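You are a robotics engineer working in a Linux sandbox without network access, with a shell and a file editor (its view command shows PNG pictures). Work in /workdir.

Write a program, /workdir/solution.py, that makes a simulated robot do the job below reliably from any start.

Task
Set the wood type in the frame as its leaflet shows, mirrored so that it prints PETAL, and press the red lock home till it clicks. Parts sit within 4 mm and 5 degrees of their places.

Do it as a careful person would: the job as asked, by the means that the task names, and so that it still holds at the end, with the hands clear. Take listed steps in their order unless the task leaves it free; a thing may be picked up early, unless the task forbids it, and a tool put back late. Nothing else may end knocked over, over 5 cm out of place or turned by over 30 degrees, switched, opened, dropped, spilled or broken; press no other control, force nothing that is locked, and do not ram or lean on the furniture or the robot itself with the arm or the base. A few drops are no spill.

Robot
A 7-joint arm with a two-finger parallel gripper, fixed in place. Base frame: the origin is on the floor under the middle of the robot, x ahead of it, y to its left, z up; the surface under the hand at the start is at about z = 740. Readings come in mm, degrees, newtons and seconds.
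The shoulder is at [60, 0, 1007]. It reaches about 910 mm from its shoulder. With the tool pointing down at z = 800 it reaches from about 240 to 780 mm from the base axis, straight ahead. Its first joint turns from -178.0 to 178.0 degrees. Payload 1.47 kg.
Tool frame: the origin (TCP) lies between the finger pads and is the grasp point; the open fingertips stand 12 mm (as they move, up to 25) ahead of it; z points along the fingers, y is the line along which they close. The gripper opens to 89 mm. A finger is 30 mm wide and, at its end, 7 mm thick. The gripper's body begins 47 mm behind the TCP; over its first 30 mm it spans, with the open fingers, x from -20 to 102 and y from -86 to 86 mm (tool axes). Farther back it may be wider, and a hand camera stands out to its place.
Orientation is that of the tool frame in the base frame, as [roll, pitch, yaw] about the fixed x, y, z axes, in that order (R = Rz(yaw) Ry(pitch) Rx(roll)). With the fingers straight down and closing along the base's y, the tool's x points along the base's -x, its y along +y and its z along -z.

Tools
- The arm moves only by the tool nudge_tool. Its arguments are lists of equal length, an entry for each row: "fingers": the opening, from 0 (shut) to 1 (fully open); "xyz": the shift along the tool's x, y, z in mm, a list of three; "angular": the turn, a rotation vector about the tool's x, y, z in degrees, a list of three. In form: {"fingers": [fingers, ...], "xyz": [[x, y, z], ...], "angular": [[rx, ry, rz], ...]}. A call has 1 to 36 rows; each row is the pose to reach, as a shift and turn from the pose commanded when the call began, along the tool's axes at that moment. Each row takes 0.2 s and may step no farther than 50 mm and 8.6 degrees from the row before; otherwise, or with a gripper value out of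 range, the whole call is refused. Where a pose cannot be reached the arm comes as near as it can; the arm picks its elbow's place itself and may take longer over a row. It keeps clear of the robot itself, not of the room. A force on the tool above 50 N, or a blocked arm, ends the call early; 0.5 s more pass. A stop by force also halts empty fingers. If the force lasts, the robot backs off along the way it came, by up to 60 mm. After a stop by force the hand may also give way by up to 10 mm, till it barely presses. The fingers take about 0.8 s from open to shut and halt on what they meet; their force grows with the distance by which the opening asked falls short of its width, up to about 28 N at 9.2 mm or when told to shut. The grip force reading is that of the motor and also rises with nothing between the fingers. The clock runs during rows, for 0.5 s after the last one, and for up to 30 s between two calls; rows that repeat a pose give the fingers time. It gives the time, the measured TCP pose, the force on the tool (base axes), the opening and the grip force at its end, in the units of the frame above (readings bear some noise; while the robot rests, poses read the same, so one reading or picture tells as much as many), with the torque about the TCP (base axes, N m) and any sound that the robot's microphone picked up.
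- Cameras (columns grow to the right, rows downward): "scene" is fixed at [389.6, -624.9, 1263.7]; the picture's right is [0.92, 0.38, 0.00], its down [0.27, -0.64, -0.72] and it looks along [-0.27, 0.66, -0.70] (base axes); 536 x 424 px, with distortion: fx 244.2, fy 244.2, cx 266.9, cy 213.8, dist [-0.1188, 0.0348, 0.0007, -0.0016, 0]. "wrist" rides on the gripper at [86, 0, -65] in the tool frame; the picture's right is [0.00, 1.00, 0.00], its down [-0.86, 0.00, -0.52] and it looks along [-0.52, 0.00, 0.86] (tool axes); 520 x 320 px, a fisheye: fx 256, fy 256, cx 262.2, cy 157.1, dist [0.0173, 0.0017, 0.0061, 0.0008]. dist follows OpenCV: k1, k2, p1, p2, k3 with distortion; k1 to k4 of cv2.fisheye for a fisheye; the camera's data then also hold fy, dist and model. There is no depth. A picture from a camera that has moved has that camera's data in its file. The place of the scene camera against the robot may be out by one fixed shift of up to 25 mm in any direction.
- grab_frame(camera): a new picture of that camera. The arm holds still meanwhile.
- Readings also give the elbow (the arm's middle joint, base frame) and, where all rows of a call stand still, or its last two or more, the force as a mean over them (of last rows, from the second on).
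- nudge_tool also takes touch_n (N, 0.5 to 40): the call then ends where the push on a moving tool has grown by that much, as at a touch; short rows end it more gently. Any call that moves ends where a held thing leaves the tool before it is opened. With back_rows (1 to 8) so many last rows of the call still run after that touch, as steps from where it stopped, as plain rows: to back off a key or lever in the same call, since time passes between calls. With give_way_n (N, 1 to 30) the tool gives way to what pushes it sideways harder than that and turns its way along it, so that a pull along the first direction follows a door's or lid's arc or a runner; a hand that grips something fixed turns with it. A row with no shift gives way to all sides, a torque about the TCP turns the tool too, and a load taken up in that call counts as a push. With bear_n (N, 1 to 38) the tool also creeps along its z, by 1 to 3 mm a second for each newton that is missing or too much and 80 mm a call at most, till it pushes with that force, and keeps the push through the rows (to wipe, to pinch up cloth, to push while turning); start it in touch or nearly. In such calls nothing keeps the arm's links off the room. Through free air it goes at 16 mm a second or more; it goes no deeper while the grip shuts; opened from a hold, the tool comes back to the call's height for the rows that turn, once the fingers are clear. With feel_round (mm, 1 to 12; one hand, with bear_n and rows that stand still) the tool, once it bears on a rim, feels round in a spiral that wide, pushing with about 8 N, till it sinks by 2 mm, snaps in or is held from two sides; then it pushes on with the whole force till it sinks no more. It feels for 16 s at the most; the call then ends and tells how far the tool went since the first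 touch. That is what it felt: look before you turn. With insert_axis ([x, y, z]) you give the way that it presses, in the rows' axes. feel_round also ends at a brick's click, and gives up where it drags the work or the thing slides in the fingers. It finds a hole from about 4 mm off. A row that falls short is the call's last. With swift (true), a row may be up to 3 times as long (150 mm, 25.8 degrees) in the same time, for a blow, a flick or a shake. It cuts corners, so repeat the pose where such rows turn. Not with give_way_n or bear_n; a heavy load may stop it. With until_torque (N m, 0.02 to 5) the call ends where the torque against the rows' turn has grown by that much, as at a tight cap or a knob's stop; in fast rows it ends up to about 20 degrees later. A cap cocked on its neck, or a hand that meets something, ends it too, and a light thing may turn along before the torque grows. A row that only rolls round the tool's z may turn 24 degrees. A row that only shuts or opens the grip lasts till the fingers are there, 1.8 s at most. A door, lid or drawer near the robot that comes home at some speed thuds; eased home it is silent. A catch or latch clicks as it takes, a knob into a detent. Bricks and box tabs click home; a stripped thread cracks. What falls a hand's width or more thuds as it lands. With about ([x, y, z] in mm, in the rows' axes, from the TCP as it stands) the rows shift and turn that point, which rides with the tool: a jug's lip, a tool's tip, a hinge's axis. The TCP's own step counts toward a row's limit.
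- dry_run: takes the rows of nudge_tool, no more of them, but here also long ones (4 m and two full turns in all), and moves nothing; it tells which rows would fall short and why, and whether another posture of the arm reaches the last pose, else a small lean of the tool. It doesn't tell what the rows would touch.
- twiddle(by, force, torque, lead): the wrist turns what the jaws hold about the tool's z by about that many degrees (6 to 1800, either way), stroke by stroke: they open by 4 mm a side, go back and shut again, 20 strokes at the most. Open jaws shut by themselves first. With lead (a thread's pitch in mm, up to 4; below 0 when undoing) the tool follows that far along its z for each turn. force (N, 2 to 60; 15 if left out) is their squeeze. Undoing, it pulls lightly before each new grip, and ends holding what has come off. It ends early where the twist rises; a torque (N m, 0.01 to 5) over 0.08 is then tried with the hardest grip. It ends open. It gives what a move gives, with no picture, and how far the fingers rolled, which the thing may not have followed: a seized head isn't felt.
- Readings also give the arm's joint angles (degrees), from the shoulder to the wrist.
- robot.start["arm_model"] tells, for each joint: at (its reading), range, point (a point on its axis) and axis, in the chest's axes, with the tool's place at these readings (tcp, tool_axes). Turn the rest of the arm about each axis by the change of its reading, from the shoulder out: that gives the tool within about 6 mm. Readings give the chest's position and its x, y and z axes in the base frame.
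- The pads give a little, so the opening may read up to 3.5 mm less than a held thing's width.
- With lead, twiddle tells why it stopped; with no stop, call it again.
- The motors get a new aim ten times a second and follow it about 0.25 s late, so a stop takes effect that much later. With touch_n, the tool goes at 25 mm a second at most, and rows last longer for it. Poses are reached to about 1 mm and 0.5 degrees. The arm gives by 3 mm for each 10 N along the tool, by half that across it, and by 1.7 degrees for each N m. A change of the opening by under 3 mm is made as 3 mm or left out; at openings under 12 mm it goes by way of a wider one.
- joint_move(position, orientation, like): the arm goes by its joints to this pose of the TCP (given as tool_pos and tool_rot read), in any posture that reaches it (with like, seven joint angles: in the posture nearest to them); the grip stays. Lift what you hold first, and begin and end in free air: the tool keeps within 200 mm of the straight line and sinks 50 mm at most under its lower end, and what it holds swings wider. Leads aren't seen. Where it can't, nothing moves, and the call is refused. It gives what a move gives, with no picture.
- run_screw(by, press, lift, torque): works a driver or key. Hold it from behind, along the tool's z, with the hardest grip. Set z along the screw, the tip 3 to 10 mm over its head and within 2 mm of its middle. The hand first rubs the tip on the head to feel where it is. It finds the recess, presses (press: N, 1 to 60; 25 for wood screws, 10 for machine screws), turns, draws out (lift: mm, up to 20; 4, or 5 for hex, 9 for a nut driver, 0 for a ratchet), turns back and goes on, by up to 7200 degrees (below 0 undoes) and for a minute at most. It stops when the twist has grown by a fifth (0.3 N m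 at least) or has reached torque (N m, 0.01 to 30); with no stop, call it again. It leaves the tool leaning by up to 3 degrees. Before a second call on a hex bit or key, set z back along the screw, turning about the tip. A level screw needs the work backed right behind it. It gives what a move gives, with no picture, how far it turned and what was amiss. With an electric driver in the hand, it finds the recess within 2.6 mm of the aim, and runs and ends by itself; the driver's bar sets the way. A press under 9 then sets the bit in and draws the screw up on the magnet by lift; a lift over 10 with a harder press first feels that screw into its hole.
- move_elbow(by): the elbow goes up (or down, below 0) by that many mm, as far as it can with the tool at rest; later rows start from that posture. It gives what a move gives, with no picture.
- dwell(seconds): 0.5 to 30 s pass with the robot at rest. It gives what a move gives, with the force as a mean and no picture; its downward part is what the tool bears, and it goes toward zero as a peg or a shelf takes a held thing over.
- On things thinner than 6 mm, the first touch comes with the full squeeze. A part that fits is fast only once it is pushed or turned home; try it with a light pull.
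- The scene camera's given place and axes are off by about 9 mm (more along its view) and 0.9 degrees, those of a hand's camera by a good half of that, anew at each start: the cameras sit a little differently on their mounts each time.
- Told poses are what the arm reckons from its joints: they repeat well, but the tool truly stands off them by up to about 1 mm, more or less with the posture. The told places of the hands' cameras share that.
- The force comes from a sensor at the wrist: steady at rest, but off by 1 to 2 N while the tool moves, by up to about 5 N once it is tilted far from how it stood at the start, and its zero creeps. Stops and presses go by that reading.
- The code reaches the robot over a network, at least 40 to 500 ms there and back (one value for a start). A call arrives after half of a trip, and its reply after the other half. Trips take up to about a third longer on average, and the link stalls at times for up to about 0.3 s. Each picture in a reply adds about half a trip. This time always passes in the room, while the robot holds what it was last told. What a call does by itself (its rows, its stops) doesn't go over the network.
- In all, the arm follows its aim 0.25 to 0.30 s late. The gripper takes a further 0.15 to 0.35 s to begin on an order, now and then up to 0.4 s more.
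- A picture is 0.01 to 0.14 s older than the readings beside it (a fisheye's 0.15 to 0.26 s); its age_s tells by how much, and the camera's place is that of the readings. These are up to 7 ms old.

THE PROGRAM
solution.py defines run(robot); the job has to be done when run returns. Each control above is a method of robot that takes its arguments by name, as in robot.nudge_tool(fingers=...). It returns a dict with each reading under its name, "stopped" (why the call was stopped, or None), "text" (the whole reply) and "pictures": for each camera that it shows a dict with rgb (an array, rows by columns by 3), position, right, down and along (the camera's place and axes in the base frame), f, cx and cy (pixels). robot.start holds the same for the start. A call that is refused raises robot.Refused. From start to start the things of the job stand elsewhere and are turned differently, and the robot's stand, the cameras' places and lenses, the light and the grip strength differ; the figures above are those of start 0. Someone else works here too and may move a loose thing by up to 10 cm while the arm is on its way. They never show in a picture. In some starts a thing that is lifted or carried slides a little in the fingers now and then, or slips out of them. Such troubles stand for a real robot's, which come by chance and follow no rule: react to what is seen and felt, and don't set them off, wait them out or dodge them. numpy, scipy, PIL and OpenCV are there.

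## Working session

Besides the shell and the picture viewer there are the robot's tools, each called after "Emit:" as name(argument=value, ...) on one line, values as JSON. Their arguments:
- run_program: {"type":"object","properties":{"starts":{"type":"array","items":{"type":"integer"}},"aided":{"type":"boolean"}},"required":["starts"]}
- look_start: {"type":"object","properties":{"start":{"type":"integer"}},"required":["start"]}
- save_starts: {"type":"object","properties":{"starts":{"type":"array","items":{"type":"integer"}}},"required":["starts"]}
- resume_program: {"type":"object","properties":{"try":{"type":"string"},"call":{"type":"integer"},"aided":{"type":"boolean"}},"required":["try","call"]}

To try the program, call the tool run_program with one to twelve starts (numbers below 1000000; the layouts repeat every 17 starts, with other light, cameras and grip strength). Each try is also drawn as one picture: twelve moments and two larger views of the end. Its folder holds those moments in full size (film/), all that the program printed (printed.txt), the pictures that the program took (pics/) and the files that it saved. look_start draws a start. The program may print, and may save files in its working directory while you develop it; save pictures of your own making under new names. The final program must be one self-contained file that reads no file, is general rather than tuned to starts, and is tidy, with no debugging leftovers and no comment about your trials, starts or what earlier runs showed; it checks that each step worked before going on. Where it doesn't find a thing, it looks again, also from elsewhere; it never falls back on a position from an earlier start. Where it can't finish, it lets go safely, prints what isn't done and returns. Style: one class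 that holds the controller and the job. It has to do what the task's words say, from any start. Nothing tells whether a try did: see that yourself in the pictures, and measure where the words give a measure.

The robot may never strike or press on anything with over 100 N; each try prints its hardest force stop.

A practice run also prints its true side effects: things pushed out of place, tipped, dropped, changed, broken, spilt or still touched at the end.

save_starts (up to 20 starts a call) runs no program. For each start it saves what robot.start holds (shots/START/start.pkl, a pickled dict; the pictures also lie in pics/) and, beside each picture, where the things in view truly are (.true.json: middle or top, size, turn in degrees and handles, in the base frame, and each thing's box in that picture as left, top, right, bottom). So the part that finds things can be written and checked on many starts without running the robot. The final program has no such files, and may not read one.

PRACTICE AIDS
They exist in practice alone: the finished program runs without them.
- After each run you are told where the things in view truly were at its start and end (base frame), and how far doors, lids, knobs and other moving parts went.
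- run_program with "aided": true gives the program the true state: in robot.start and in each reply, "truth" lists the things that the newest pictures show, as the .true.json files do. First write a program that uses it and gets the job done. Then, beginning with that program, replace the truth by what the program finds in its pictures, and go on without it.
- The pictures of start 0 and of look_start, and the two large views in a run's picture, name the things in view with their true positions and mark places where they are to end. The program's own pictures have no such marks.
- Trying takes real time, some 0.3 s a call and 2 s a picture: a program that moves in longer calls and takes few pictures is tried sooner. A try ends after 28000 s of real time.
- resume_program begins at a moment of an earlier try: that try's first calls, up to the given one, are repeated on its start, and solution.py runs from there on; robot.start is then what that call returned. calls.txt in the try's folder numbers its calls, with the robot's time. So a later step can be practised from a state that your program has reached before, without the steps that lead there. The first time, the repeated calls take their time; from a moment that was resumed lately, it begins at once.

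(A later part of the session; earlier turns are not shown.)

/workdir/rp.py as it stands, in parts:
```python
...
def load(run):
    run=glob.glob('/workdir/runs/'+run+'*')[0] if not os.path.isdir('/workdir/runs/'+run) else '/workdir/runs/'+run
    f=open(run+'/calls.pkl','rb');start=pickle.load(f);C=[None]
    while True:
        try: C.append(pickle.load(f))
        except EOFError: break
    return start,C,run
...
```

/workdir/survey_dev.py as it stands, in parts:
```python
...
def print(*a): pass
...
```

```bash
cd /workdir && sed -n 400,770p src/c_job.py; cat src/d_debug.py; cat build.sh; cat rp.py
```

```text
                            for rise in ((-4, 2, 8, 14, 21, 28) if thorough else (-2, 5))]
        if thorough or part.ink is None:
            others = [other for other in self.parts if other is not part and other.pose is not None]
            middles = [point for strength, point in find_patches(views, part.tint, *area, self.table, fixed)
                       if strength > (0.25 if part.ink is None else 0.05)
                       and all(box_distance(other.pose, other.half, point) > 2 for other in others)]
            for middle in middles[:3]:
                if nearest_views(views, pose(middle)):
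                    guesses += [T @ flip for T in box_poses(part, middle, views) for flip in HALF_TURNS[::len(part.flips)]]
        return guesses

    def examine(self, part, guess, views, sigma=(5, 5, 5, 12, 12, 12), radius=6):
        """Fits a part near a guess. Returns the fit if it is convincing, else None."""
        blockers = self.blockers(part)
        views = nearest_views(views, guess, solids(self.leaflet, self.leaflet.pose))
        result = fit(part, guess, views, sigma, blockers, radius)
        ink = None if part.ink is None else ink_match(part, result.pose, views, blockers)
        bottom = lowest(solids(part, result.pose)) - self.table
        dbg_fit(self, part, result, ink, views)  #DBG
        if result.share < 0.55 or result.found < 15 or not -4 < bottom < 40:
            return None
        if part.ink is not None and (upright(result.pose) if ink is None else ink < 0.8):
            return None
        return result

    def recognise(self, part, views, area=AREA, thorough=False):
        """Seeks a part in the views and notes its pose. False if they don't show it."""
        results = [self.examine(part, guess, views)
                   for guess in self.guesses(part, views, area, thorough)]
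        best = max(filter(None, results), key=lambda result: result.evidence, default=None)
        if best is None:
            dbg("not seen", part.name, len(views), thorough)  #DBG
            return False
        T = max((best.pose @ flip for flip in part.flips), key=lambda T: round(T[2, 2]))
        part.pose = levelled(T) if tilt_of(T) < 3 else T
        if part.spot is not None and norm((T[:3, 3] - part.spot)[:2]) > 25:
            part.spot = None
        dbg("seen", part.name, len(views), round(best.share, 2), round(best.found), T, "up", "%d%+d" % up_axis(T), "tilt", round(tilt_of(T), 1))  #DBG
        return True

    def locate(self, part):
        """Finds a part from close by, looking farther afield if it isn't at its last place."""
        surveys = [SECOND_SURVEY, SURVEY, SECOND_SURVEY]
        for _ in range(7):
            if part.pose is not None:
                middle = part.pose[:3, 3]
                area, looks = (middle[:2] - 220, middle[:2] + 220), self.look_around(middle)
                views = list(islice(looks, 2))
                found = views and self.recognise(part, views, area) and upright(part.pose)
                if not found:
                    views += looks
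                    found = views and self.recognise(part, views, area, thorough=True)
                if found and norm((part.pose[:3, 3] - middle)[:2]) < 45:
                    return views
                if found:
                    continue
            if not surveys:
                break
            views = self.survey(surveys.pop(0))
            self.recognise(part, views) or self.recognise(part, views, thorough=True)
        raise RuntimeError(f"the part {part.name} can't be found")

    def in_slot(self, part):
        """Whether a part lies in its place. The lock may still stand proud."""
        for flip in part.flips:
            offset = inverse(self.frame.pose @ part.slot) @ part.pose @ flip
            x, y, z = offset[:3, 3]
            if norm(turn_of(offset)) < 20 and norm(offset[:3, 3]) < 20: dbg("  offset", part.name, offset)  #DBG
            if (abs(x) < 2.2 and abs(y) < 2.2 and -2.5 < z < (6.5 if part.name == "lock" else 2.5)
                    and norm(turn_of(offset)) < 3.5):
                return True
        return False

    # ------------------------------------------------------------ planning

    def room_for(self, tool, opening, things, floor):
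        """How freely the empty hand gets to a pose and away again; negative if it can't."""
        if lowest(self.hand(tool, opening)) < self.table + floor:
            return -1.0
        poses = (tool, tool @ APPROACH, raised(tool @ APPROACH, 25))
        room = min(self.clearance(self.hand(T, opening), things) for T in poses)
        return room if room < 0 or all(self.joints_for(T) is not None for T in poses[::2]) else -1.0

    def can_pick(self, part, T, grip, on_spot, room):
        """Whether a grip has room, and with which opening the fingers should come."""
        floor = 0.8 if on_spot else BOARD_RIM + 0.5
        for gap in (14, 7):
            grip.opening = grip.width + gap
            if self.room_for(T @ grip.tool, grip.opening, self.things(part), floor) > room:
                return True
        return False

    def plan_setting(self, part, T, on_spot):
        """A grip that takes a part from pose T straight into its slot, or None."""
        others = [thing for thing in self.things(part, self.frame) if not getattr(thing, "is_set", False)]
        options = []
        for flip in part.flips:
            for grip in setting_grips(part, T @ flip):
                tool = self.frame.pose @ part.slot @ grip.tool
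                grip.tool, grip.flip = flip @ grip.tool, flip
                if (self.room_for(tool, grip.width + 6, others, 0) > 0
                        and self.can_pick(part, T, grip, on_spot, 0)):
                    rolls = [self.joints_for(pose_)[6] for pose_ in (T @ grip.tool, tool)]
                    cost = abs(rolls[0] - rolls[1]) + abs(rolls[0] - self.reading["joint angles"][6])
                    options.append((cost, grip))
        return min(options, key=lambda option: option[0], default=(0, None))[1]

    def resting(self, part, grip, T, spot):
        """Pose T brought down on a spot till the part or a finger meets the table, if it's free."""
        T = placed(T, spot)
        fingers = self.hand(T @ grip.tool, grip.width + 5)
        T = raised(T, self.table - min(lowest(solids(part, T)), lowest(fingers) - 1.0))
        things = self.things(part)
        low = np.vstack([apply(T, part.cloud[::20])] + [box_surface(*solid, 15.0) for solid in self.hand(T @ grip.tool, grip.width + 5)])
        low = low[low[:, 2] < self.table + BOARD_RIM + 4]
        if (self.bare.query(low[:, :2])[0].min() > 15 and self.clearance(solids(part, T), things) > 25
                and self.room_for(T @ grip.tool, grip.width + 5, things, 0.5) > 3):
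            return T
        return None

    def turned_to_spot(self, part, grip, T, spot):
        """Yields the poses, turned from T about the vertical, in which a part can be put on a spot."""
        for turn in sorted(range(-180, 180, 20), key=abs):
            swing = self.azimuth(spot) - self.azimuth(T[:3, 3]) + turn
            goal = self.resting(part, grip, pose(turn=(0, 0, swing)) @ T, spot)
            if goal is not None:
                yield goal

    def plan_rolling(self, part, T, spot):
        """A grip and a goal that tip a part on a spot toward upright, or None."""
        for grip, roll in rolling_grips(part, T):
            if self.can_pick(part, T, grip, True, 2):
                rolled = levelled(T) @ grip.stance @ roll @ inverse(grip.stance)
                grip.goal = next(self.turned_to_spot(part, grip, rolled, spot), None)
                if grip.goal is not None:
                    return grip
        return None

    def plan_moving(self, part):
        """A grip and a goal on a bare spot from which a part can be set or rolled, or None."""
        for room in (3, 0):
            grips = (grip for grip in moving_grips(part, part.pose)
                     if self.can_pick(part, part.pose, grip, part.spot is not None, room))
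            for grip in islice(grips, 4):
                for spot in self.spots:
                    for grip.goal in self.turned_to_spot(part, grip, levelled(part.pose), spot):
                        if (self.plan_setting(part, grip.goal, True) if upright(part.pose)
                                else self.plan_rolling(part, grip.goal, spot)):
                            return grip
        return None

    def plan(self, part):
        on_spot = part.spot is not None
        if upright(part.pose):
            grip = self.plan_setting(part, part.pose, on_spot)
        else:
            grip = on_spot and self.plan_rolling(part, part.pose, part.spot)
        return grip or self.plan_moving(part)

    # ------------------------------------------------------------ handling

    def pick(self, part, grip):
        """Takes a part after a last look at it. False if it has gone or wasn't caught."""
        self.opening = grip.opening
        hover = part.pose @ grip.tool @ APPROACH
        if not (self.travel(hover) and self.creep(hover, step=5.0)):
            return False
        result = self.examine(part, part.pose, [self.look()], (3, 3, 0.3, 0.3, 0.3, 4), 5)
        if result is None or apart(result.pose, part.pose)[0] > 5:
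            dbg("gone", part.name)  #DBG
            return False
        dbg("  refine", inverse(part.pose) @ result.pose)  #DBG
        part.pose = result.pose
        tool = part.pose @ grip.tool
        if self.creep(tool @ pose((0, 0, -18)), tool, step=3.0):
            self.set_opening(max(0.0, grip.width - 10.5))
            dbg("  grip", part.name, grip.width, self.reading["gripper_width"], self.reading["grip_force"], self.reading["contact_force"])  #DBG
            if -4 < self.reading["gripper_width"] - grip.width < 1.5:
                self.held, self.grip, part.spot = part, grip, None
                return self.move(raised(self.aim, 12), step=4.0)
            self.set_opening(grip.opening)
        self.move(self.aim @ APPROACH, step=10.0)
        return False

    def release(self, gap):
        """Opens the fingers a little and draws them back."""
        part, self.held = self.held, None
        part.pose = self.aim @ inverse(self.grip.tool)
        self.set_opening(self.grip.width + gap)
        self.move(self.aim @ pose((0, 0, -10)), self.aim @ APPROACH, step=8.0)

    def put_down(self, goal):
        """Sets the held part down on the table."""
        part, tool = self.held, goal @ self.grip.tool
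        if self.travel(tool) and self.creep(raised(tool, 10), step=5.0):
            self.creep(tool, step=1.5)
        if self.held and self.aim[2, 3] < tool[2, 3] + 20:
            self.release(5)
            part.spot = np.r_[goal[:2, 3], self.table]

    def measure_held(self, doubt):
        """Measures the frame and the held part in one picture. False if either isn't as expected."""
        part, grip, view = self.held, self.grip, self.look()
        guess = view.tool @ inverse(grip.tool)
        result = fit(part, guess, [view], (doubt, 0.5, doubt / 2, 0.5, 1.5 * doubt, 0.7),
                     radius=3 * doubt, axes=view.tool[:3, :3])
        dbg("  held", round(result.share, 2), round(result.found), inverse(guess) @ result.pose)  #DBG
        dbg_fit(self, part, result, None, [view])  #DBG
        if result.share < 0.4:
            return False
        grip.tool = inverse(result.pose) @ view.tool
        if self.track_frame([view], doubt):
            return True
        self.locate_frame()
        return False

    def insert(self, part):
        """Lowers the held part into the frame beside its neighbours and slides it up to them."""
        def tool(x, y, z):
            return self.frame.pose @ pose((x, y, z)) @ part.slot @ inverse(self.grip.flip) @ self.grip.tool

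        x, y = {"bar": (0, -5), "lock": (0.5, -2)}.get(part.name, (2.5, -2))
        for shift in (0.2, -0.5, 0.9, 0.2):
            if not (self.held and self.travel(tool(x, y, 0)) and self.measure_held(4.0)
                    and self.creep(tool(x, y, 30), tool(x, y, 11), step=3.0) and self.measure_held(1.5)):
                continue
            way = (shift, y) if part.name == "bar" else (x, shift)
            self.creep(tool(*way, 11), tool(*way, 0.3), step=1.0)
            height = self.aim[2, 3] - tool(0, 0, 0)[2, 3]
            dbg("  down", round(height, 1), self.reading["contact_force"])  #DBG
            if self.held and height < (6.0 if part.name == "lock" else 2.5):
                if part.name != "lock":
                    self.creep(tool(0, 0.1, max(0.3, height + 0.3 * (height > 0.8))), step=0.7)
                    dbg("  slid", inverse(tool(0, 0, 0)) @ self.aim, self.reading["contact_force"])  #DBG
                if self.held:
                    self.release(6)
                return

    def set_aside(self):
        """Puts the held part on a bare spot."""
        T = levelled(self.aim @ inverse(self.grip.tool))
        for spot in self.spots:
            for goal in islice(self.turned_to_spot(self.held, self.grip, T, spot), 1):
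                self.put_down(goal)
                if not self.held:
                    return
        raise RuntimeError(f"there is no place to put the part {self.held.name} down")

    def make_room(self, part):
        """Moves the nearest loose part away from one that can't be gripped. False if there's none."""
        others = [other for other in self.parts if other is not part and not other.is_set
                  and other.pose is not None and other.spot is None]
        for other in sorted(others, key=lambda other: apart(other.pose, part.pose)[0])[:2]:
            self.locate(other)
            grip = self.plan_moving(other)
            if grip:
                if self.pick(other, grip):
                    self.put_down(grip.goal)
                return True
        return False

    def set_part(self, part):
        for _ in range(14):
            if self.held:
                self.set_aside()
            views = self.locate(part)
            if apart(part.pose, self.frame.pose)[0] < 130:
                self.track_frame(views) or self.locate_frame()
                if self.in_slot(part):
                    part.is_set = True
                    return
            grip = self.plan(part)
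            dbg_plan(self, part, grip)  #DBG
            if not grip:
                if not self.make_room(part):
                    break
            elif self.pick(part, grip):
                self.insert(part) if grip.goal is None else self.put_down(grip.goal)
        raise RuntimeError(f"the part {part.name} can't be set")

    def press_lock(self, lock):
        """Presses on the lock's button with the shut fingers, harder each time, till it clicks."""
        self.opening, self.clicked = 0.0, False
        top = lock.pose @ pose((0, 0, lock.half[2] + BUTTON_HEIGHT))
        top = placed(self.frame.pose, top[:3, 3])
        tools = [top @ pose((shift, 0, finger_reach(0))) @ facing(yaw)
                 for yaw, shift in ((90, 0), (-90, 0), (0, 7), (180, 7))]
        tool = next((T for T in tools if self.room_for(T, 1, [self.leaflet], 0) > 0), None)
        if tool is not None and self.travel(tool) and self.creep(raised(tool, 8), step=4.0):
            self.creep(raised(tool, -2), step=1.0)
            dbg("  touch", self.aim[2, 3] - tool[2, 3], self.reading["contact_force"])  #DBG
            for force in (12, 24, 38):
                if not self.clicked:
                    self.send([self.aim] * 12, bear_n=force)
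                    dbg("  press", force, self.aim[2, 3] - tool[2, 3], self.reading["contact_force"], self.reading["text"].split("chest axes")[-1].split("\n")[1:])  #DBG
            self.move(raised(tool, 25), step=8.0)

    # ------------------------------------------------------------ the job

    def explore(self):
        """Surveys the table, calibrates the camera and notes where everything lies."""
        radius, bearing, azimuths = SURVEY[0]
        self.reset_posture(self.polar(radius, azimuths[0], bearing, SURVEY_HEIGHT + 50))
        views = []
        for rings in (SURVEY, SECOND_SURVEY, SURVEY):
            self.correction = np.eye(4)
            views = self.survey(rings)
            if self.find_leaflet(views) and self.find_frame(views) and (self.calibrate() or self.calibrate()):
                break
        else:
            raise RuntimeError("the frame and its leaflet can't be found")
        for view in views:
            view.camera = view.camera @ self.correction
        self.find_leaflet(views)
        self.map_table(views)
        missing = [part for part in self.parts if not self.recognise(part, views)]
        if missing:
            views += self.survey(SECOND_SURVEY)
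            for part in missing:
                self.recognise(part, views)

    def check_line(self):
        """The names of the parts that aren't seen to sit in their places."""
        views = list(islice(self.look_around(raised(self.frame.pose, 20)[:3, 3]), 4))
        self.track_frame(views)
        amiss = []
        for part in self.parts:
            result = self.examine(part, part.pose, views, (2, 2, 2, 3, 3, 3), 4)
            part.pose = result.pose if result else part.pose
            if not (result and self.in_slot(part)):
                amiss.append(part.name)
        return amiss

    def let_go(self):
        """Lowers whatever is held till it touches, and takes the hand clear."""
        if self.held:
            self.creep(raised(self.aim, self.table - lowest(self.hand(self.aim))))
        if self.held:
            self.release(6)
        self.opening = OPEN
        self.travel(self.drawn_in(self.aim)) or self.move(raised(self.aim, 40))

    def run(self):
        lock = self.parts[-1]
        try:
            self.explore()
            if STOP == 'explore': return  #DBG
            for part in self.parts:
                self.set_part(part)
            for _ in range(3):
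                self.press_lock(lock)
                if self.clicked:
                    break
                self.locate_frame()
                self.locate(lock)
            else:
                raise RuntimeError("the lock doesn't click")
            amiss = self.check_line()
            print("Not seen in place: " + ", ".join(amiss) if amiss else "The line is set and locked.")
        except (RuntimeError, self.robot.Refused) as error:
            left = [part.name for part in self.parts if not part.is_set]
            print(f"Not done: {error}. Still to set: {', '.join(left) or 'nothing'}; the lock isn't home.")
        self.let_go()


def run(robot):
    robot = DebugRobot(robot)  #DBG
    TypeSetter(robot).run()
    robot.close()  #DBG


import pickle, time, traceback
STOP = None
_LOG = open("log.txt", "w")
_STATE = dict(t=0, n=0, fits=[], job=None)
def _fmt(a):
    if isinstance(a, np.ndarray) and a.shape == (4, 4):
        r = turn_of(a)
        return "[%.1f %.1f %.1f | %.1f %.1f %.1f]" % (*a[:3, 3], *r)
    if isinstance(a, np.ndarray): return np.array2string(a, precision=1, suppress_small=True)
    return str(a)
def dbg(*a):
    _LOG.write("%3d %5.0f " % (_STATE["n"], _STATE["t"]) + " ".join(_fmt(x) for x in a) + "\n"); _LOG.flush()
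def dbg_fit(job, part, result, ink, views):
    _STATE["fits"].append((_STATE["n"], part.name, result.pose, result.share, result.found, ink))
def dbg_map(job, colours, bare, cloth, points):
    im = np.clip(np.exp(colours) - 8, 0, 255).astype(np.uint8)
    m = im.copy(); m[bare] = m[bare] // 2 + np.uint8([0, 0, 127]); m[cloth > 0] = (255, 0, 255)
    for i, s in enumerate(job.spots):
        cv2.circle(m, (int((s[0] - points[0, 0, 0]) / 5), int((s[1] - points[0, 0, 1]) / 5)), 3 if i == 0 else 1, (255, 0, 0), -1)
    cv2.imwrite("map.png", np.hstack([im, m])[::-1, :, ::-1])
def dbg_plan(job, part, grip):
    if not grip: return dbg("PLAN", part.name, "none")
    T = part.pose @ grip.tool
    dbg("PLAN", part.name, "set" if grip.goal is None else "put " + _fmt(grip.goal[:3, 3]), "w", grip.width, "open", grip.opening,
        "lean %.0f" % np.degrees(np.arccos(min(1, -T[2, 2]))), "q", job.joints_for(T), "" if grip.goal is None else job.joints_for(grip.goal @ grip.tool))
class DebugRobot:
    def __init__(s, robot):
        s.r = robot; s.start = robot.start; s.Refused = robot.Refused; s.calls = []; s.t0 = time.process_time()
        s.f = open("calls.pkl", "wb"); pickle.dump(robot.start, s.f)
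    def __getattr__(s, name):
        def call(**kw):
            _STATE["n"] += 1
            try: r = getattr(s.r, name)(**kw)
            except s.Refused as e:
                dbg("REFUSED", name, e); pickle.dump((name, kw, str(e)), s.f); s.f.flush(); raise
            _STATE["t"] = r.get("time_s", _STATE["t"])
            slim = {k: v for k, v in r.items() if k != "pictures"}
            slim["pictures"] = {c: {**p, "rgb": cv2.imencode(".png", np.asarray(p["rgb"]))[1]} for c, p in r.get("pictures", {}).items()}
            pickle.dump((name, kw, slim), s.f); s.f.flush()
            extra = [l for l in r["text"].split("\n") if name != "grab_frame" and l.split(":")[0] not in r and not l.startswith("joints allow")]
            if extra and not r["stopped"]: dbg("  text", extra)
            return r
        return call
    def close(s):
        dbg("END cpu %.0f" % (time.process_time() - s.t0)); pickle.dump(_STATE["fits"], open("fits.pkl", "wb"))
#!/bin/bash
# build.sh [final]
cd /workdir
if [ "$1" = final ]; then cat src/a_geom.py src/b_vision.py src/c_job.py | grep -v '#DBG' > solution.py
else cat src/a_geom.py src/b_vision.py src/c_job.py src/d_debug.py > solution.py; fi
python3 -m py_compile solution.py && wc -l solution.py
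"""offline helpers: load a run's calls"""
import pickle,glob,sys,os,json
_src=lambda:''.join(open('/workdir/src/'+f).read() for f in('a_geom.py','b_vision.py','c_job.py'))
exec('\n'.join(l for l in _src().split('\n') if '#DBG' not in l))
np.set_printoptions(precision=2,suppress=True,linewidth=170)
def fmt(a): return "[%.2f %.2f %.2f | %.2f %.2f %.2f]"%(*a[:3,3],*turn_of(a))
def load(run):
    run=glob.glob('/workdir/runs/'+run+'*')[0] if not os.path.isdir('/workdir/runs/'+run) else '/workdir/runs/'+run
    f=open(run+'/calls.pkl','rb');start=pickle.load(f);C=[None]
    while True:
        try: C.append(pickle.load(f))
        except EOFError: break
    return start,C,run
def getview(start,C,n,corr=np.eye(4)):
    mount=inverse(tool_pose(start))@camera_pose(start['pictures']['wrist'])
    p=dict(C[n][2]['pictures']['wrist']);p['rgb']=cv2.imdecode(p['rgb'],1);c=camera_pose(p)
    k=n-1
    while C[k][0]=='grab_frame':k-=1
    return make_view(p,c@corr,c@inverse(mount),C[k][2]['gripper_width'])
def overlay(view,items,centre=None,half=60,zoom=5,gain=1.0):
    im=np.clip(view.image*gain,0,255).astype(np.uint8)
    if centre is None: x0=y0=0;sub=im
    else:
        u,v=project(view,np.array(centre));x0=int(np.clip(u-half,0,520-2*half));y0=int(np.clip(v-half,0,320-2*half));sub=im[y0:y0+2*half,x0:x0+2*half]
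    big=cv2.resize(sub,None,fx=zoom,fy=zoom,interpolation=cv2.INTER_CUBIC)
    for thing,T,col in items:
        pts=edge_offsets(thing,T,view,[],2)[0]
        for u,v in project(view,pts): cv2.circle(big,(int((u-x0+.5)*zoom),int((v-y0+.5)*zoom)),1,col,-1)
    return big
def save(ims,cols=3,name='pics/m.png'):
    while len(ims)%cols: ims.append(np.zeros_like(ims[0]))
    cv2.imwrite('/workdir/'+name,np.vstack([np.hstack(ims[i:i+cols]) for i in range(0,len(ims),cols)])[...,::-1])
PARTS={p.name:p for p in make_parts()};FRAME=make_frame()
```

```bash
cd /workdir && cut -c1-220 runs/010_start22/log.txt
```

```text
 23    41 leaflet 0.81 [720.0 16.0 742.0 | -0.0 -0.0 -92.0]
 23    41 frame 0.7 [562.0 -36.0 755.0 | 0.0 0.0 130.0]
 35    70 frame 0.75 [562.0 -36.0 755.0 | 0.0 0.0 130.0]
 35    70 rough 6 0.64 [558.6 -32.9 740.0 | -0.2 0.0 127.5] [3.2 -0.2 -2.5 | -0.4 0.1 0.6]
 38    81   stop stopped in row 9: the force on the tool chang 5.1 0.2 [-0.3, 0.0, 0.9] 0.0
 39    82 floor 750.1 [-1.9, 0.2, 4.5]
 40    84 calib 0.76 [558.6 -32.5 740.1 | -0.3 0.1 128.3] [3.6 2.0 -0.9 | 0.3 0.1 -0.1]
 40    84 leaflet 0.81 [716.0 16.0 742.1 | -0.0 -0.0 -92.0]
 40    84 not seen bar 11 False
 40    84 seen fern 11 0.68 238 [516.5 -270.0 757.2 | 0.3 -2.0 82.7] up 2+1 tilt 1.8
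 40    84 seen L 11 0.59 239 [643.5 144.1 757.2 | 1.9 3.3 -22.3] up 2+1 tilt 3.8
 40    84 seen A 11 0.73 493 [548.7 279.7 757.1 | 1.9 -2.8 166.3] up 2+1 tilt 2.3
 40    84 seen T 11 0.66 340 [472.8 401.2 751.8 | -2.2 0.9 -18.0] up 2+1 tilt 2.3
 40    84 not seen E 11 False
 40    84 seen P 11 0.68 279 [521.1 225.3 756.9 | 0.2 0.2 -91.0] up 2+1 tilt 0.2
 40    84 seen tulip 11 0.6 248 [605.4 190.9 756.5 | -0.9 2.7 -89.4] up 2+1 tilt 2.5
 40    84 seen lock 11 0.66 47 [504.3 -474.2 753.7 | 12.7 164.1 25.0] up 2-1 tilt 21.9
 63   141 seen bar 22 0.63 404 [611.2 -295.1 752.5 | -1.0 -1.0 90.2] up 2+1 tilt 1.3
 63   141 not seen E 22 False
 67   158 seen bar 2 0.62 225 [611.1 -295.1 754.2 | -0.9 -1.4 90.2] up 2+1 tilt 1.5
 67   158 PLAN bar set w 14.0 open 28.0 lean 0 q [ -26.5   40.7    0.    90.4    0.    48.9 -116.7] 
 70   166   refine [-2.4 0.4 0.1 | 0.0 0.0 -0.1]
 72   172   grip bar 14.0 14.0 25.8 [0.3, 0.2, 0.3]
 75   177   held 0.78 67 [3.9 -0.9 2.2 | 0.1 -0.3 0.1]
 75   177   track 0.74 196 [-0.5 0.0 0.2 | 0.0 -0.0 -0.0]
 77   182   held 0.76 66 [-0.1 0.0 0.4 | 0.0 0.5 0.1]
 77   182   track 0.7 153 [0.2 -0.1 0.6 | 0.0 0.0 -0.1]
 78   185   stop stopped in row 8: the force on the tool chang 6.9 0.4 [-1.0, 0.8, 1.1] 14.0
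 78   185   down 7.1 [-1.0, 0.8, 1.1]
 80   186   held 0.78 67 [0.2 -0.1 -0.3 | 0.0 -0.7 -0.0]
 80   186   track 0.65 154 [1.3 0.2 0.5 | 0.0 -0.0 0.0]
 82   190   held 0.76 64 [-0.3 0.1 0.3 | -0.0 0.9 0.1]
 82   190   track 0.79 172 [-0.0 -0.1 0.5 | -0.0 0.0 -0.0]
 83   194   stop stopped in row 12: the force on the tool chan 2.3 0.3 [-0.3, 0.8, 0.6] 14.0
 83   194   down 2.6 [-0.3, 0.8, 0.6]
 85   196   held 0.81 68 [0.2 -0.1 -0.4 | 0.0 -1.0 -0.1]
 85   196   track 0.73 154 [0.3 0.0 0.3 | 0.0 0.0 0.0]
 87   200   held 0.74 64 [-0.1 0.1 0.3 | 0.0 0.7 0.0]
 87   200   track 0.76 168 [-0.2 -0.1 0.6 | 0.0 -0.0 0.0]
 88   204   down 0.8 [0.2, 0.1, 3.2]
 89   207   slid [0.1 0.0 -1.4 | -0.0 -0.0 0.0] [-0.3, 0.7, 4.1]
 95   220 seen bar 2 0.86 241 [544.0 -43.6 758.1 | 0.9 2.0 128.2] up 2+1 tilt 1.7
 95   220   track 0.73 595 [-0.1 -0.1 0.1 | -0.0 0.2 0.1]
 95   220   offset bar [-0.7 0.5 -0.1 | 0.0 -0.2 -0.1]
 99   230 seen fern 2 0.86 303 [516.7 -269.7 757.9 | 0.4 0.5 83.8] up 2+1 tilt 0.6
 99   230 PLAN fern set w 34.0 open 48.0 lean 0 q [-30.4  25.8   0.  114.4  -0.   39.8  65.8] 
102   235   refine [-0.2 0.1 0.4 | -0.0 -0.0 0.0]
104   241   grip fern 34.0 24.5 0.0 [0.2, -0.1, 0.4]
110   253 seen fern 2 0.82 317 [535.7 -328.6 757.9 | -0.1 0.6 85.7] up 2+1 tilt 0.6
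114   262 seen fern 2 0.82 288 [535.2 -328.5 757.8 | 0.4 0.4 86.0] up 2+1 tilt 0.5
114   262 PLAN fern set w 34.0 open 48.0 lean 0 q [-34.5  33.3   0.  101.9  -0.   44.8  59.5] 
117   267   refine [-0.2 0.0 0.4 | -0.1 -0.1 0.0]
119   273   grip fern 34.0 33.9 24.0 [0.6, -0.2, 0.8]
122   279   held 0.72 120 [0.3 0.9 -0.3 | -0.1 0.0 0.1]
122   279   track 0.84 209 [-0.7 0.8 -0.4 | -0.0 -0.0 -0.0]
124   283   held 0.78 131 [-0.5 0.2 0.3 | 0.3 0.9 0.1]
124   283   track 0.65 122 [0.0 -0.1 -0.2 | -0.0 -0.0 -0.2]
125   286   stop stopped in row 11: the force on the tool chan 6.6 0.3 [-0.1, -0.4, 0.8] 33.9
125   286   down 6.9 [-0.1, -0.4, 0.8]
127   288   held 0.74 124 [0.4 -0.0 -0.1 | 0.0 -1.1 0.1]
127   288   track 0.84 206 [-0.1 -0.0 -0.7 | -0.0 0.0 0.2]
129   292   held 0.75 125 [-0.3 0.1 0.1 | 0.1 0.8 0.3]
129   292   track 0.76 138 [0.3 -0.1 -0.1 | -0.0 -0.0 -0.2]
130   295   stop stopped in row 8: the force on the tool chang 8.1 0.2 [0.1, -0.3, 0.5] 33.9
130   295   down 8.4 [0.1, -0.3, 0.5]
132   297   held 0.79 135 [0.3 -0.0 0.1 | 0.1 -0.7 -0.1]
132   297   track 0.84 209 [-0.0 0.3 -0.4 | -0.0 -0.0 0.2]
134   301   held 0.77 131 [-0.3 0.1 -0.0 | 0.1 0.7 0.2]
134   301   track 0.73 140 [-0.1 -0.3 -0.2 | -0.0 -0.0 -0.2]
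135   306   stop stopped in row 15: the force on the tool chan 1.3 0.3 [-0.6, -0.7, 0.8] 33.9
135   306   down 1.3 [-0.6, -0.7, 0.8]
136   308   slid [-0.0 0.4 -1.4 | -0.1 -0.1 -0.1] [-2.9, -0.6, 1.6]
142   320 seen fern 2 0.96 296 [613.0 -89.9 761.9 | 0.3 0.4 127.9] up 2+1 tilt 0.4
142   320   track 0.87 560 [0.1 0.1 -0.3 | -0.0 -0.0 0.1]
142   320   offset fern [-0.1 -0.6 0.5 | 0.0 0.0 -0.3]
146   330 seen L 2 0.81 250 [643.7 143.7 757.6 | 0.2 -0.0 -23.7] up 2+1 tilt 0.2
146   330 PLAN L set w 34.0 open 48.0 lean 0 q [13.4 38.4  0.  93.2  0.  48.4 37.1] 
149   335   refine [0.2 -0.2 0.2 | -0.0 0.1 0.5]
151   341   grip L 34.0 33.9 23.3 [0.7, -0.3, 0.6]
154   350   held 0.93 123 [-0.8 -1.0 0.7 | 0.2 -1.7 0.1]
154   350   track 0.61 75 [0.0 -0.2 0.4 | 0.0 0.0 -0.0]
156   354   held 0.82 109 [0.0 -0.0 0.1 | -0.1 0.2 0.1]
156   354   track 0.61 67 [0.4 -0.0 0.4 | 0.0 0.0 0.0]
157   359   down 0.5 [0.8, -0.2, 0.3]
158   361   slid [-0.1 -0.1 -0.7 | 0.0 -0.1 -0.0] [0.5, -0.3, 0.3]
164   373 seen L 2 0.89 212 [597.1 -71.2 762.1 | 0.3 0.2 127.9] up 2+1 tilt 0.3
164   373   track 0.81 414 [-0.3 0.2 -0.5 | 0.0 0.1 0.1]
164   373   offset L [-0.2 0.4 0.7 | -0.0 -0.1 -0.4]
168   383 seen A 2 0.91 342 [548.8 279.6 757.7 | -0.6 0.2 167.0] up 2+1 tilt 0.4
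168   383 PLAN A set w 34.0 open 48.0 lean 0 q [ 30.   30.7   0.  106.3  -0.   43.   43. ] 
171   388   refine [-0.0 0.1 0.3 | -0.0 0.1 0.1]
173   394   grip A 34.0 33.9 25.9 [0.6, 0.1, 0.6]
176   400   held 0.86 148 [1.0 1.1 0.0 | -0.3 -0.0 0.5]
176   400   track 0.78 229 [-0.6 -0.3 -0.4 | 0.0 0.1 -0.0]
178   404   held 0.83 141 [0.6 -0.1 -0.5 | -0.2 -0.7 0.2]
178   404   track 0.75 186 [-0.1 0.2 0.1 | -0.0 -0.1 -0.1]
179   408   stop stopped in row 11: the force on the tool chan 5.3 0.5 [-0.1, -0.2, 0.7] 33.9
179   408   down 5.6 [-0.1, -0.2, 0.7]
181   410   held 0.85 146 [-0.7 0.2 0.6 | 0.2 0.7 -0.3]
181   410   track 0.87 250 [0.1 -0.1 -0.4 | -0.0 0.1 0.1]
183   414   held 0.88 151 [-0.1 -0.1 0.0 | -0.1 0.1 0.3]
183   414   track 0.76 192 [-0.1 0.1 0.1 | -0.0 -0.1 -0.0]
184   417   stop stopped in row 7: the force on the tool chang 8.1 0.4 [0.2, -0.1, 0.3] 33.9
184   417   down 8.4 [0.2, -0.1, 0.3]
186   419   held 0.83 142 [0.0 0.1 0.1 | 0.2 -0.1 -0.1]
186   419   track 0.76 215 [-0.1 0.0 -0.5 | 0.0 0.1 0.0]
188   423   held 0.86 147 [0.3 -0.1 -0.3 | -0.1 -0.3 0.2]
188   423   track 0.73 182 [-0.2 0.1 0.2 | -0.0 -0.1 -0.0]
189   428   down 0.3 [0.0, -0.1, 1.1]
190   430   stop stopped in row 6: the force on the tool chang 1.1 0.3 [0.1, -0.5, 0.3] 33.9
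190   430   slid [-0.7 1.0 -0.5 | -0.0 -0.3 -0.1] [0.1, -0.5, 0.3]
196   442 seen A 2 0.96 307 [584.0 -52.6 762.0 | -1.0 0.8 127.8] up 2+1 tilt 1.0
196   442   track 0.85 555 [0.5 -0.3 -0.4 | -0.1 0.1 0.0]
196   442   offset A [0.1 -0.5 0.6 | 0.1 -0.1 -0.4]
200   453 seen T 2 0.92 295 [472.3 402.1 751.6 | 0.6 -0.2 -18.7] up 2+1 tilt 0.7
200   453 PLAN T set w 34.0 open 48.0 lean 0 q [ 43.9  34.1   0.  101.7  -0.   44.2  62.6] 
203   459   refine [-0.3 -0.1 0.0 | 0.0 -0.2 -0.4]
205   464   grip T 34.0 33.9 23.8 [0.2, -0.3, 0.5]
208   473   held 0.85 121 [1.0 -1.1 1.7 | 0.3 0.1 0.1]
208   473   track 0.72 134 [0.7 -0.4 0.3 | 0.0 0.1 0.0]
210   477   held 0.83 118 [-0.0 -0.0 -0.0 | 0.0 -0.2 0.1]
210   477   track 0.74 111 [0.2 0.3 0.3 | 0.0 0.0 -0.1]
211   482   down 0.5 [1.0, -0.2, 2.6]
212   484   slid [0.4 -0.2 -0.7 | 0.0 0.1 0.0] [-0.4, 0.9, 4.0]
218   496 seen T 2 0.89 282 [566.2 -32.3 762.1 | 0.5 0.5 127.7] up 2+1 tilt 0.6
218   496   track 0.75 431 [-0.5 0.1 0.2 | -0.0 0.1 0.1]
218   496   offset T [1.0 0.9 0.2 | 0.0 -0.1 -0.6]
241   542 seen E 11 0.72 340 [489.2 -213.4 758.5 | -0.1 -1.7 -19.6] up 2+1 tilt 1.7
245   556 seen E 2 0.73 290 [488.9 -213.4 757.8 | -0.3 -0.8 -18.2] up 2+1 tilt 0.8
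245   556 PLAN E set w 34.0 open 48.0 lean 0 q [-26.3  19.2   0.  124.9  -0.   35.9  -8.2] 
248   562   refine [-0.1 -0.1 0.2 | 0.1 -0.1 -0.1]
250   568   grip E 34.0 33.9 24.3 [0.6, -0.1, 0.7]
253   576   held 0.85 135 [0.1 -1.0 0.7 | 0.2 -1.7 0.1]
253   576   track 0.64 184 [1.3 -0.2 0.7 | 0.0 0.0 -0.2]
255   580   held 0.82 130 [-0.1 -0.0 -0.0 | 0.0 0.1 -0.1]
255   580   track 0.6 150 [0.3 -0.1 0.4 | 0.0 0.0 0.1]
256   585   down 0.4 [0.8, -0.1, 1.7]
257   588   slid [0.0 -0.1 -0.5 | 0.0 0.1 -0.0] [-0.2, -0.5, 3.0]
263   599 seen E 2 0.78 251 [552.7 -13.8 761.7 | 1.8 -0.8 128.0] up 2+1 tilt 1.6
263   599   track 0.69 478 [-2.5 0.2 -0.6 | 0.1 -0.0 0.1]
263   599   offset E [2.9 0.2 0.5 | -0.1 0.0 -0.2]
263   599 PLAN E set w 34.0 open 48.0 lean 0 q [  -1.    19.2    0.   124.    -0.    36.8 -129. ] 
266   607   refine [-0.5 -0.2 0.2 | -0.0 -0.1 -0.1]
268   613   grip E 34.0 33.9 24.3 [0.5, -0.6, 0.6]
271   617   held 0.86 137 [0.9 -1.0 0.8 | 0.3 -1.5 0.2]
271   617   track 0.66 189 [-0.2 0.0 0.1 | 0.0 -0.1 -0.0]
273   621   held 0.87 138 [-0.1 -0.1 -0.0 | 0.0 0.2 -0.2]
273   621   track 0.63 157 [0.2 -0.1 0.5 | 0.0 0.0 0.0]
274   626   down 0.5 [0.4, -0.7, 1.4]
275   628   slid [0.1 -0.2 -0.6 | -0.0 0.1 -0.0] [-0.2, 0.6, 2.7]
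281   640 seen E 2 0.78 249 [553.7 -15.8 762.1 | 0.6 -0.8 128.3] up 2+1 tilt 0.8
281   640   track 0.71 443 [-0.1 0.2 -0.4 | 0.0 -0.1 0.0]
281   640   offset E [0.8 0.6 0.7 | -0.0 0.1 0.1]
285   650 seen P 2 0.9 301 [520.8 225.7 757.7 | -0.1 -0.7 -89.4] up 2+1 tilt 0.6
285   650 PLAN P set w 34.0 open 48.0 lean 0 q [ 25.5  23.    0.  119.1  -0.   37.9 -65. ] 
288   658   refine [0.3 -0.3 0.2 | 0.0 -0.2 -0.3]
290   664   grip P 34.0 33.9 24.2 [0.5, -0.5, 0.2]
293   673   held 0.74 108 [0.7 1.0 0.0 | -0.2 -0.2 0.3]
293   673   track 0.9 81 [-0.0 -0.3 -0.2 | -0.0 0.0 -0.1]
295   677   held 0.86 125 [0.6 -0.1 -0.3 | 0.0 -1.3 0.3]
295   677   track 0.88 130 [0.2 0.1 -0.1 | 0.0 0.1 0.0]
296   682   down 0.4 [-2.0, -1.8, 1.5]
297   684   stop stopped in row 5: the force on the tool chang 1.7 0.3 [0.0, -1.0, 0.1] 33.9
297   684   slid [-1.5 0.9 -0.7 | -0.1 -0.2 -0.2] [0.0, -1.0, 0.1]
303   696 seen P 2 0.9 218 [541.7 1.9 761.4 | 1.0 0.5 128.7] up 2+1 tilt 0.9
303   696   track 0.64 393 [0.1 -0.1 -0.2 | -0.1 0.3 0.2]
303   696   offset P [0.7 -0.7 0.1 | 0.1 -0.3 0.4]
307   705 seen tulip 2 0.87 311 [605.8 190.7 757.5 | 0.2 -0.4 -89.3] up 2+1 tilt 0.4
307   705 PLAN tulip set w 34.0 open 48.0 lean 0 q [ 18.9  33.4   0.  101.9  -0.   44.8 -71.7] 
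310   715   refine [0.5 0.1 0.2 | -0.0 -0.0 -0.6]
312   720   grip tulip 34.0 33.9 23.8 [0.7, -1.1, 0.1]
315   729   held 0.73 104 [1.3 0.9 0.8 | -0.2 0.3 0.2]
315   729   track 0.91 80 [0.1 -0.0 -0.3 | -0.0 0.0 -0.3]
317   733   held 0.72 103 [-0.5 0.1 1.0 | 0.0 -1.0 0.2]
317   733   track 0.96 61 [-0.0 0.1 0.2 | 0.0 0.0 0.0]
318   737   stop stopped in row 10: the force on the tool chan 6.7 0.2 [0.5, -1.1, 0.0] 33.9
318   737   down 7.0 [0.5, -1.1, 0.0]
320   738   held 0.76 109 [0.2 -0.0 -0.6 | 0.1 0.7 -0.1]
320   738   track 0.9 75 [-0.2 0.0 -0.3 | -0.0 0.0 -0.0]
322   742   held 0.62 88 [-0.3 0.1 0.6 | 0.0 -0.6 0.2]
322   742   track 0.95 56 [-0.0 0.2 -0.0 | -0.0 0.0 0.1]
323   746   stop stopped in row 8: the force on the tool chang 7.9 0.4 [0.5, -1.1, 0.3] 33.9
323   746   down 8.2 [0.5, -1.1, 0.3]
325   747   held 0.77 110 [0.4 -0.1 -0.8 | 0.1 0.8 -0.1]
325   747   track 0.9 76 [0.0 -0.5 -0.2 | -0.0 0.0 -0.1]
327   751   held 0.66 95 [-0.5 0.2 0.9 | 0.1 -1.2 0.2]
327   751   track 0.95 55 [-0.0 0.3 -0.0 | -0.0 0.0 0.1]
328   756   stop stopped in row 17: the force on the tool chan 1.0 0.2 [1.0, -1.1, 0.4] 33.9
328   756   down 1.2 [1.0, -1.1, 0.4]
329   758   stop stopped in row 5: the force on the tool chang 2.4 0.4 [0.9, -1.3, -0.1] 33.9
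329   758   slid [-2.1 1.1 -1.5 | -0.3 -0.2 -0.0] [0.9, -1.3, -0.1]
335   770 seen tulip 2 0.95 239 [526.3 22.0 761.6 | -0.4 -0.8 128.3] up 2+1 tilt 0.7
335   770   track 0.6 308 [-0.3 -0.2 -0.2 | -0.1 0.2 0.1]
335   770   offset tulip [2.4 -0.9 0.2 | 0.1 -0.2 0.1]
335   770 PLAN tulip set w 34.0 open 48.0 lean 0 q [  3.   15.6   0.  129.5  -0.   34.9  54.7] 
338   778   refine [0.1 0.2 0.3 | -0.0 -0.0 -0.2]
340   784   grip tulip 34.0 33.9 25.8 [-0.1, -2.0, 0.2]
343   788   held 0.76 110 [0.8 0.8 -1.0 | -0.2 0.3 0.2]
343   788   track 0.95 82 [0.2 -0.0 -0.1 | -0.0 0.0 -0.2]
345   792   held 0.72 103 [-0.2 0.1 0.5 | 0.1 -0.6 0.1]
345   792   track 0.96 64 [-0.0 0.1 0.1 | -0.0 0.0 0.0]
346   795   stop stopped in row 9: the force on the tool chang 7.0 0.2 [0.6, -1.1, 0.1] 33.9
346   795   down 7.3 [0.6, -1.1, 0.1]
348   797   held 0.76 109 [0.1 -0.0 -0.3 | 0.0 0.7 0.0]
348   797   track 0.9 77 [-0.1 -0.0 -0.3 | -0.0 0.0 -0.0]
350   801   held 0.71 102 [-0.4 0.0 0.6 | -0.0 -0.6 0.2]
350   801   track 0.97 64 [0.0 -0.1 0.2 | -0.0 0.0 0.0]
351   804   stop stopped in row 9: the force on the tool chang 7.0 0.2 [0.4, -1.0, -0.2] 33.9
351   804   down 7.2 [0.4, -1.0, -0.2]
353   806   held 0.76 110 [0.3 0.0 -0.5 | 0.0 0.4 -0.0]
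353   806   track 0.88 72 [0.3 0.2 -0.1 | -0.0 0.0 -0.0]
355   810   held 0.75 108 [-1.0 0.1 0.8 | 0.1 1.0 0.1]
355   810   track 0.97 68 [-0.8 -0.2 0.2 | 0.0 0.0 -0.0]
356   815   down 0.5 [-1.0, -3.0, 0.5]
357   817   stop stopped in row 4: the force on the tool chang 2.3 0.3 [-0.4, -1.8, 0.1] 33.9
357   817   slid [-2.0 1.2 -0.8 | -0.3 -0.2 -0.1] [-0.4, -1.8, 0.1]
363   828 seen tulip 2 0.96 243 [526.9 21.4 761.9 | -1.2 -1.1 128.0] up 2+1 tilt 1.3
363   828   track 0.61 314 [0.1 -0.0 -0.2 | -0.1 0.1 0.2]
363   828   offset tulip [2.0 -1.0 0.5 | 0.1 -0.1 -0.2]
367   840 seen lock 2 0.78 107 [505.8 -479.8 748.6 | -115.7 24.3 113.3] up 0-1 tilt 1.3
371   851 seen lock 4 0.81 217 [505.6 -479.7 748.9 | -115.0 23.1 114.5] up 0-1 tilt 0.2
371   851 PLAN lock put [410.  -85.  749.1] w 22.0 open 36.0 lean 0 q [-47.1  49.    0.   76.8   0.   54.2  65.7] [-13.7   2.7   0.  151.7  -0.   25.7  25.7]
375   864   refine [0.1 -0.4 0.0 | 0.7 0.0 -0.1]
377   870   grip lock 22.0 22.0 23.1 [0.7, -1.5, -0.2]
387   895 seen lock 2 0.94 121 [412.9 -85.7 749.0 | 97.9 45.6 -96.5] up 0-1 tilt 0.8
392   912 seen lock 4 0.83 228 [412.8 -85.6 748.7 | 97.7 45.4 -96.7] up 0-1 tilt 0.6
392   912 PLAN lock put [410.  -85.  751.1] w 34.0 open 48.0 lean 25 q [-22.7   3.3   0.  153.1  58.4  28.3  53.6] [ -47.5   30.2    0.   130.5   56.1   75.  -162.4]
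395   920   refine [-0.1 -0.4 0.1 | -0.2 0.1 0.0]
397   926   grip lock 34.0 33.9 23.6 [0.7, -1.4, 0.1]
408   956 seen lock 2 0.71 139 [410.8 -84.3 751.1 | -0.2 -0.0 70.9] up 2+1 tilt 0.2
408   956 PLAN lock set w 34.0 open 48.0 lean 0 q [-12.3   1.7   0.  151.3  -0.   27.1 -83.3] 
411   962   refine [-0.3 0.1 0.1 | -0.0 -0.1 0.1]
413   968   grip lock 34.0 33.9 25.9 [0.4, -1.5, 0.0]
416   974   held 0.74 54 [-0.7 -1.0 0.5 | -0.1 -1.6 -0.3]
416   974   track 0.58 116 [-0.1 0.0 0.0 | 0.0 0.0 -0.1]
418   978   held 0.77 56 [0.1 0.0 0.2 | 0.0 -0.5 0.0]
418   978   track 0.73 81 [0.4 0.3 0.4 | 0.0 -0.0 -0.1]
419   982   down 0.8 [0.7, -1.6, 1.7]
425   995 seen lock 2 0.67 87 [513.3 37.1 763.1 | -5.2 0.2 130.4] up 2+1 tilt 4.2
425   995   track 0.65 361 [-0.1 -0.5 -0.3 | 0.0 -0.1 0.1]
425   995   offset lock [-0.7 0.4 2.2 | -1.7 4.0 2.3]
425   995 PLAN lock set w 34.0 open 48.0 lean 4 q [   6.1   11.5    0.   136.3   -4.7   28.8 -120.2] 
428  1003   refine [0.3 -0.0 0.1 | 0.0 -0.0 0.1]
430  1009   grip lock 34.0 34.3 24.4 [0.5, -1.7, -0.4]
433  1013   held 0.71 49 [1.3 -1.0 0.7 | 0.1 -7.9 -0.0]
433  1013   track 0.57 114 [-0.2 0.2 0.1 | 0.0 -0.0 -0.1]
435  1017   held 0.69 47 [0.1 -0.0 0.2 | 0.0 -0.0 -0.1]
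435  1017   track 0.58 86 [0.4 0.2 0.5 | 0.0 -0.0 -0.0]
436  1022   stop stopped in row 15: the force on the tool chan 1.9 0.3 [0.6, -0.6, 0.3] 34.3
436  1022   down 1.9 [0.6, -0.6, 0.3]
442  1034 seen lock 2 0.63 86 [512.5 39.1 763.1 | -0.6 -0.3 129.3] up 2+1 tilt 0.6
442  1034   track 0.75 419 [-0.4 -0.6 -0.2 | 0.0 -0.0 0.1]
442  1034   offset lock [1.4 -0.1 2.1 | -0.0 0.0 1.1]
445  1044   touch -1.9579518770666482 [1.0, -1.6, 0.4]
446  1048   press 12 -1.9585181910132405 [-2.6, -0.9, 12.0] []
447  1051   press 24 -2.2589146107758324 [-9.9, -1.1, 24.2] ['heard: snap']
448  1054   press 38 -2.499192104609733 [-16.2, -1.7, 37.6] []
449  1056   stop short 18.8 0.2 [0.6, -1.7, -0.6] 0.0
453  1065   track 0.84 354 [0.7 0.6 -0.5 | 0.0 0.1 0.0]
457  1073 seen lock 2 0.76 92 [513.0 39.9 762.0 | -1.0 -6.8 127.0] up 2+1 tilt 5.6
461  1088   touch -1.8388289366614572 [0.8, -2.0, -0.5]
462  1092   press 12 -1.8160091923244863 [-6.0, -2.6, 12.9] []
463  1095   press 24 -1.8000353712885726 [-11.3, -3.3, 24.1] []
464  1098   press 38 -1.8188536965634512 [-16.9, -3.6, 37.3] []
465  1100   stop short 16.8 0.3 [0.8, -1.9, -0.7] 0.0
469  1109   track 0.84 348 [-0.0 0.2 -0.6 | 0.0 0.1 -0.0]
473  1117 seen lock 2 0.77 97 [513.2 40.4 762.0 | -0.3 -8.4 127.6] up 2+1 tilt 6.8
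477  1132   touch -1.8481899095604604 [0.8, -2.1, -0.5]
478  1135   press 12 -1.8319228462527235 [-3.4, -2.5, 11.7] []
479  1138   press 24 -1.820535901937319 [-9.8, -3.2, 25.0] []
480  1142   press 38 -1.8425650409164973 [-15.1, -3.8, 36.2] []
481  1144   stop short 17.6 0.1 [0.7, -2.1, -0.7] 0.0
485  1152   track 0.83 353 [-0.4 -0.4 -0.5 | -0.0 0.1 -0.0]
489  1161 seen lock 2 0.74 92 [513.0 40.5 762.1 | 1.2 -9.1 127.8] up 2+1 tilt 7.4
490  1164 END cpu 58
```

```bash
cd /workdir && ls runs/010_start22 runs/010_start22/film; cat runs/010_start22/printed.txt; python3 - <<'E'
from rp import *
s,C,run=load('010_start22')
for n in list(range(443,450))+list(range(460,466)):
    name,kw,r=C[n]
    print(n,name,{k:v for k,v in kw.items() if k not in('xyz','angular','fingers')},r.get('tool_pos'),r.get('tool_rot'),r.get('contact_force'),r.get('ft_torque'),r.get('stopped'))
print(C[447][2]['text'])
print(C[447][2].keys())
E
```

```text
runs/010_start22:
calls.pkl
calls.txt
film
film.png
fits.pkl
log.txt
map.png
pics
printed.txt
solution.py

runs/010_start22/film:
00_0s.png
01_48s.png
02_81s.png
03_141s.png
04_207s.png
05_295s.png
06_373s.png
07_520s.png
08_718s.png
09_934s.png
10_1039s.png
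11_1164s.png
Not done: the lock doesn't click. Still to set: nothing; the lock isn't home.
443 nudge_tool {} [512.5, 38.9, 812.8] [-179.9, -0.1, 38.5] [0.7, -1.7, -0.6] [0.26, 0.1, 0.0] None
444 nudge_tool {'touch_n': 4.0} [512.6, 39.0, 807.1] [-179.9, -0.1, 38.0] [0.8, -1.6, -0.6] [0.25, 0.12, 0.01] None
445 nudge_tool {'touch_n': 4.0} [512.6, 39.5, 797.7] [-180.0, -0.1, 38.0] [1.0, -1.6, 0.4] [0.26, 0.07, 0.01] None
446 nudge_tool {'bear_n': 12} [513.6, 39.5, 797.6] [-180.0, -0.2, 38.0] [-2.6, -0.9, 12.0] [0.27, 0.24, -0.01] None
447 nudge_tool {'bear_n': 24} [513.2, 39.7, 796.6] [-180.0, 0.0, 38.0] [-9.9, -1.1, 24.2] [0.24, 0.41, -0.02] None
448 nudge_tool {'bear_n': 38} [513.2, 39.7, 796.5] [179.9, 0.0, 38.1] [-16.2, -1.7, 37.6] [0.24, 0.55, -0.03] None
449 nudge_tool {} [512.1, 38.3, 805.8] [-179.9, -0.1, 38.0] [0.6, -1.7, -0.6] [0.27, 0.09, 0.0] None
460 nudge_tool {'touch_n': 4.0} [512.2, 39.1, 807.1] [179.8, 0.2, 38.2] [0.8, -2.0, -0.6] [0.3, 0.11, 0.0] None
461 nudge_tool {'touch_n': 4.0} [512.6, 39.0, 797.0] [179.8, 0.2, 38.2] [0.8, -2.0, -0.5] [0.29, 0.1, 0.01] None
462 nudge_tool {'bear_n': 12} [512.8, 39.0, 796.7] [179.8, 0.2, 38.3] [-6.0, -2.6, 12.9] [0.33, 0.19, 0.07] None
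463 nudge_tool {'bear_n': 24} [512.8, 39.1, 796.7] [179.7, 0.2, 38.4] [-11.3, -3.3, 24.1] [0.35, 0.33, 0.12] None
464 nudge_tool {'bear_n': 38} [512.9, 39.0, 796.6] [179.8, 0.0, 38.4] [-16.9, -3.6, 37.3] [0.23, 0.6, 0.01] None
465 nudge_tool {} [511.9, 39.0, 806.7] [-180.0, -0.2, 38.4] [0.8, -1.9, -0.7] [0.31, 0.1, 0.01] None
time_s: 1051.0
tool_pos: [513.2, 39.7, 796.6]
tool_rot: [-180.0, 0.0, 38.0]
contact_force: [-9.9, -1.1, 24.2]
mean force: [-9.32, -1.18, 23.48]
ft_torque: [0.24, 0.41, -0.02]
gripper_width: 0.0
grip_force: 22.3
joint angles: [-19.6, 15.0, 24.4, 131.3, -10.6, 35.5, -25.3]
elbow: [181.7, -21.0, 1278.2]
joints allow a turn about the tool's z of: [210.0, -180.0]
chest position: [-0.6, -0.0, 1006.9]
chest axes: [[1.0, 0.0, 0.0007], [0.0, 1.0, 0.0], [-0.0007, 0.0, 1.0]]
heard: snap
dict_keys(['stopped', 'text', 'time_s', 'tool_pos', 'tool_rot', 'contact_force', 'mean force', 'ft_torque', 'gripper_width', 'grip_force', 'joint angles', 'elbow', "joints allow a turn about the tool's z of", 'chest position', 'chest axes', 'heard', 'pictures'])
```

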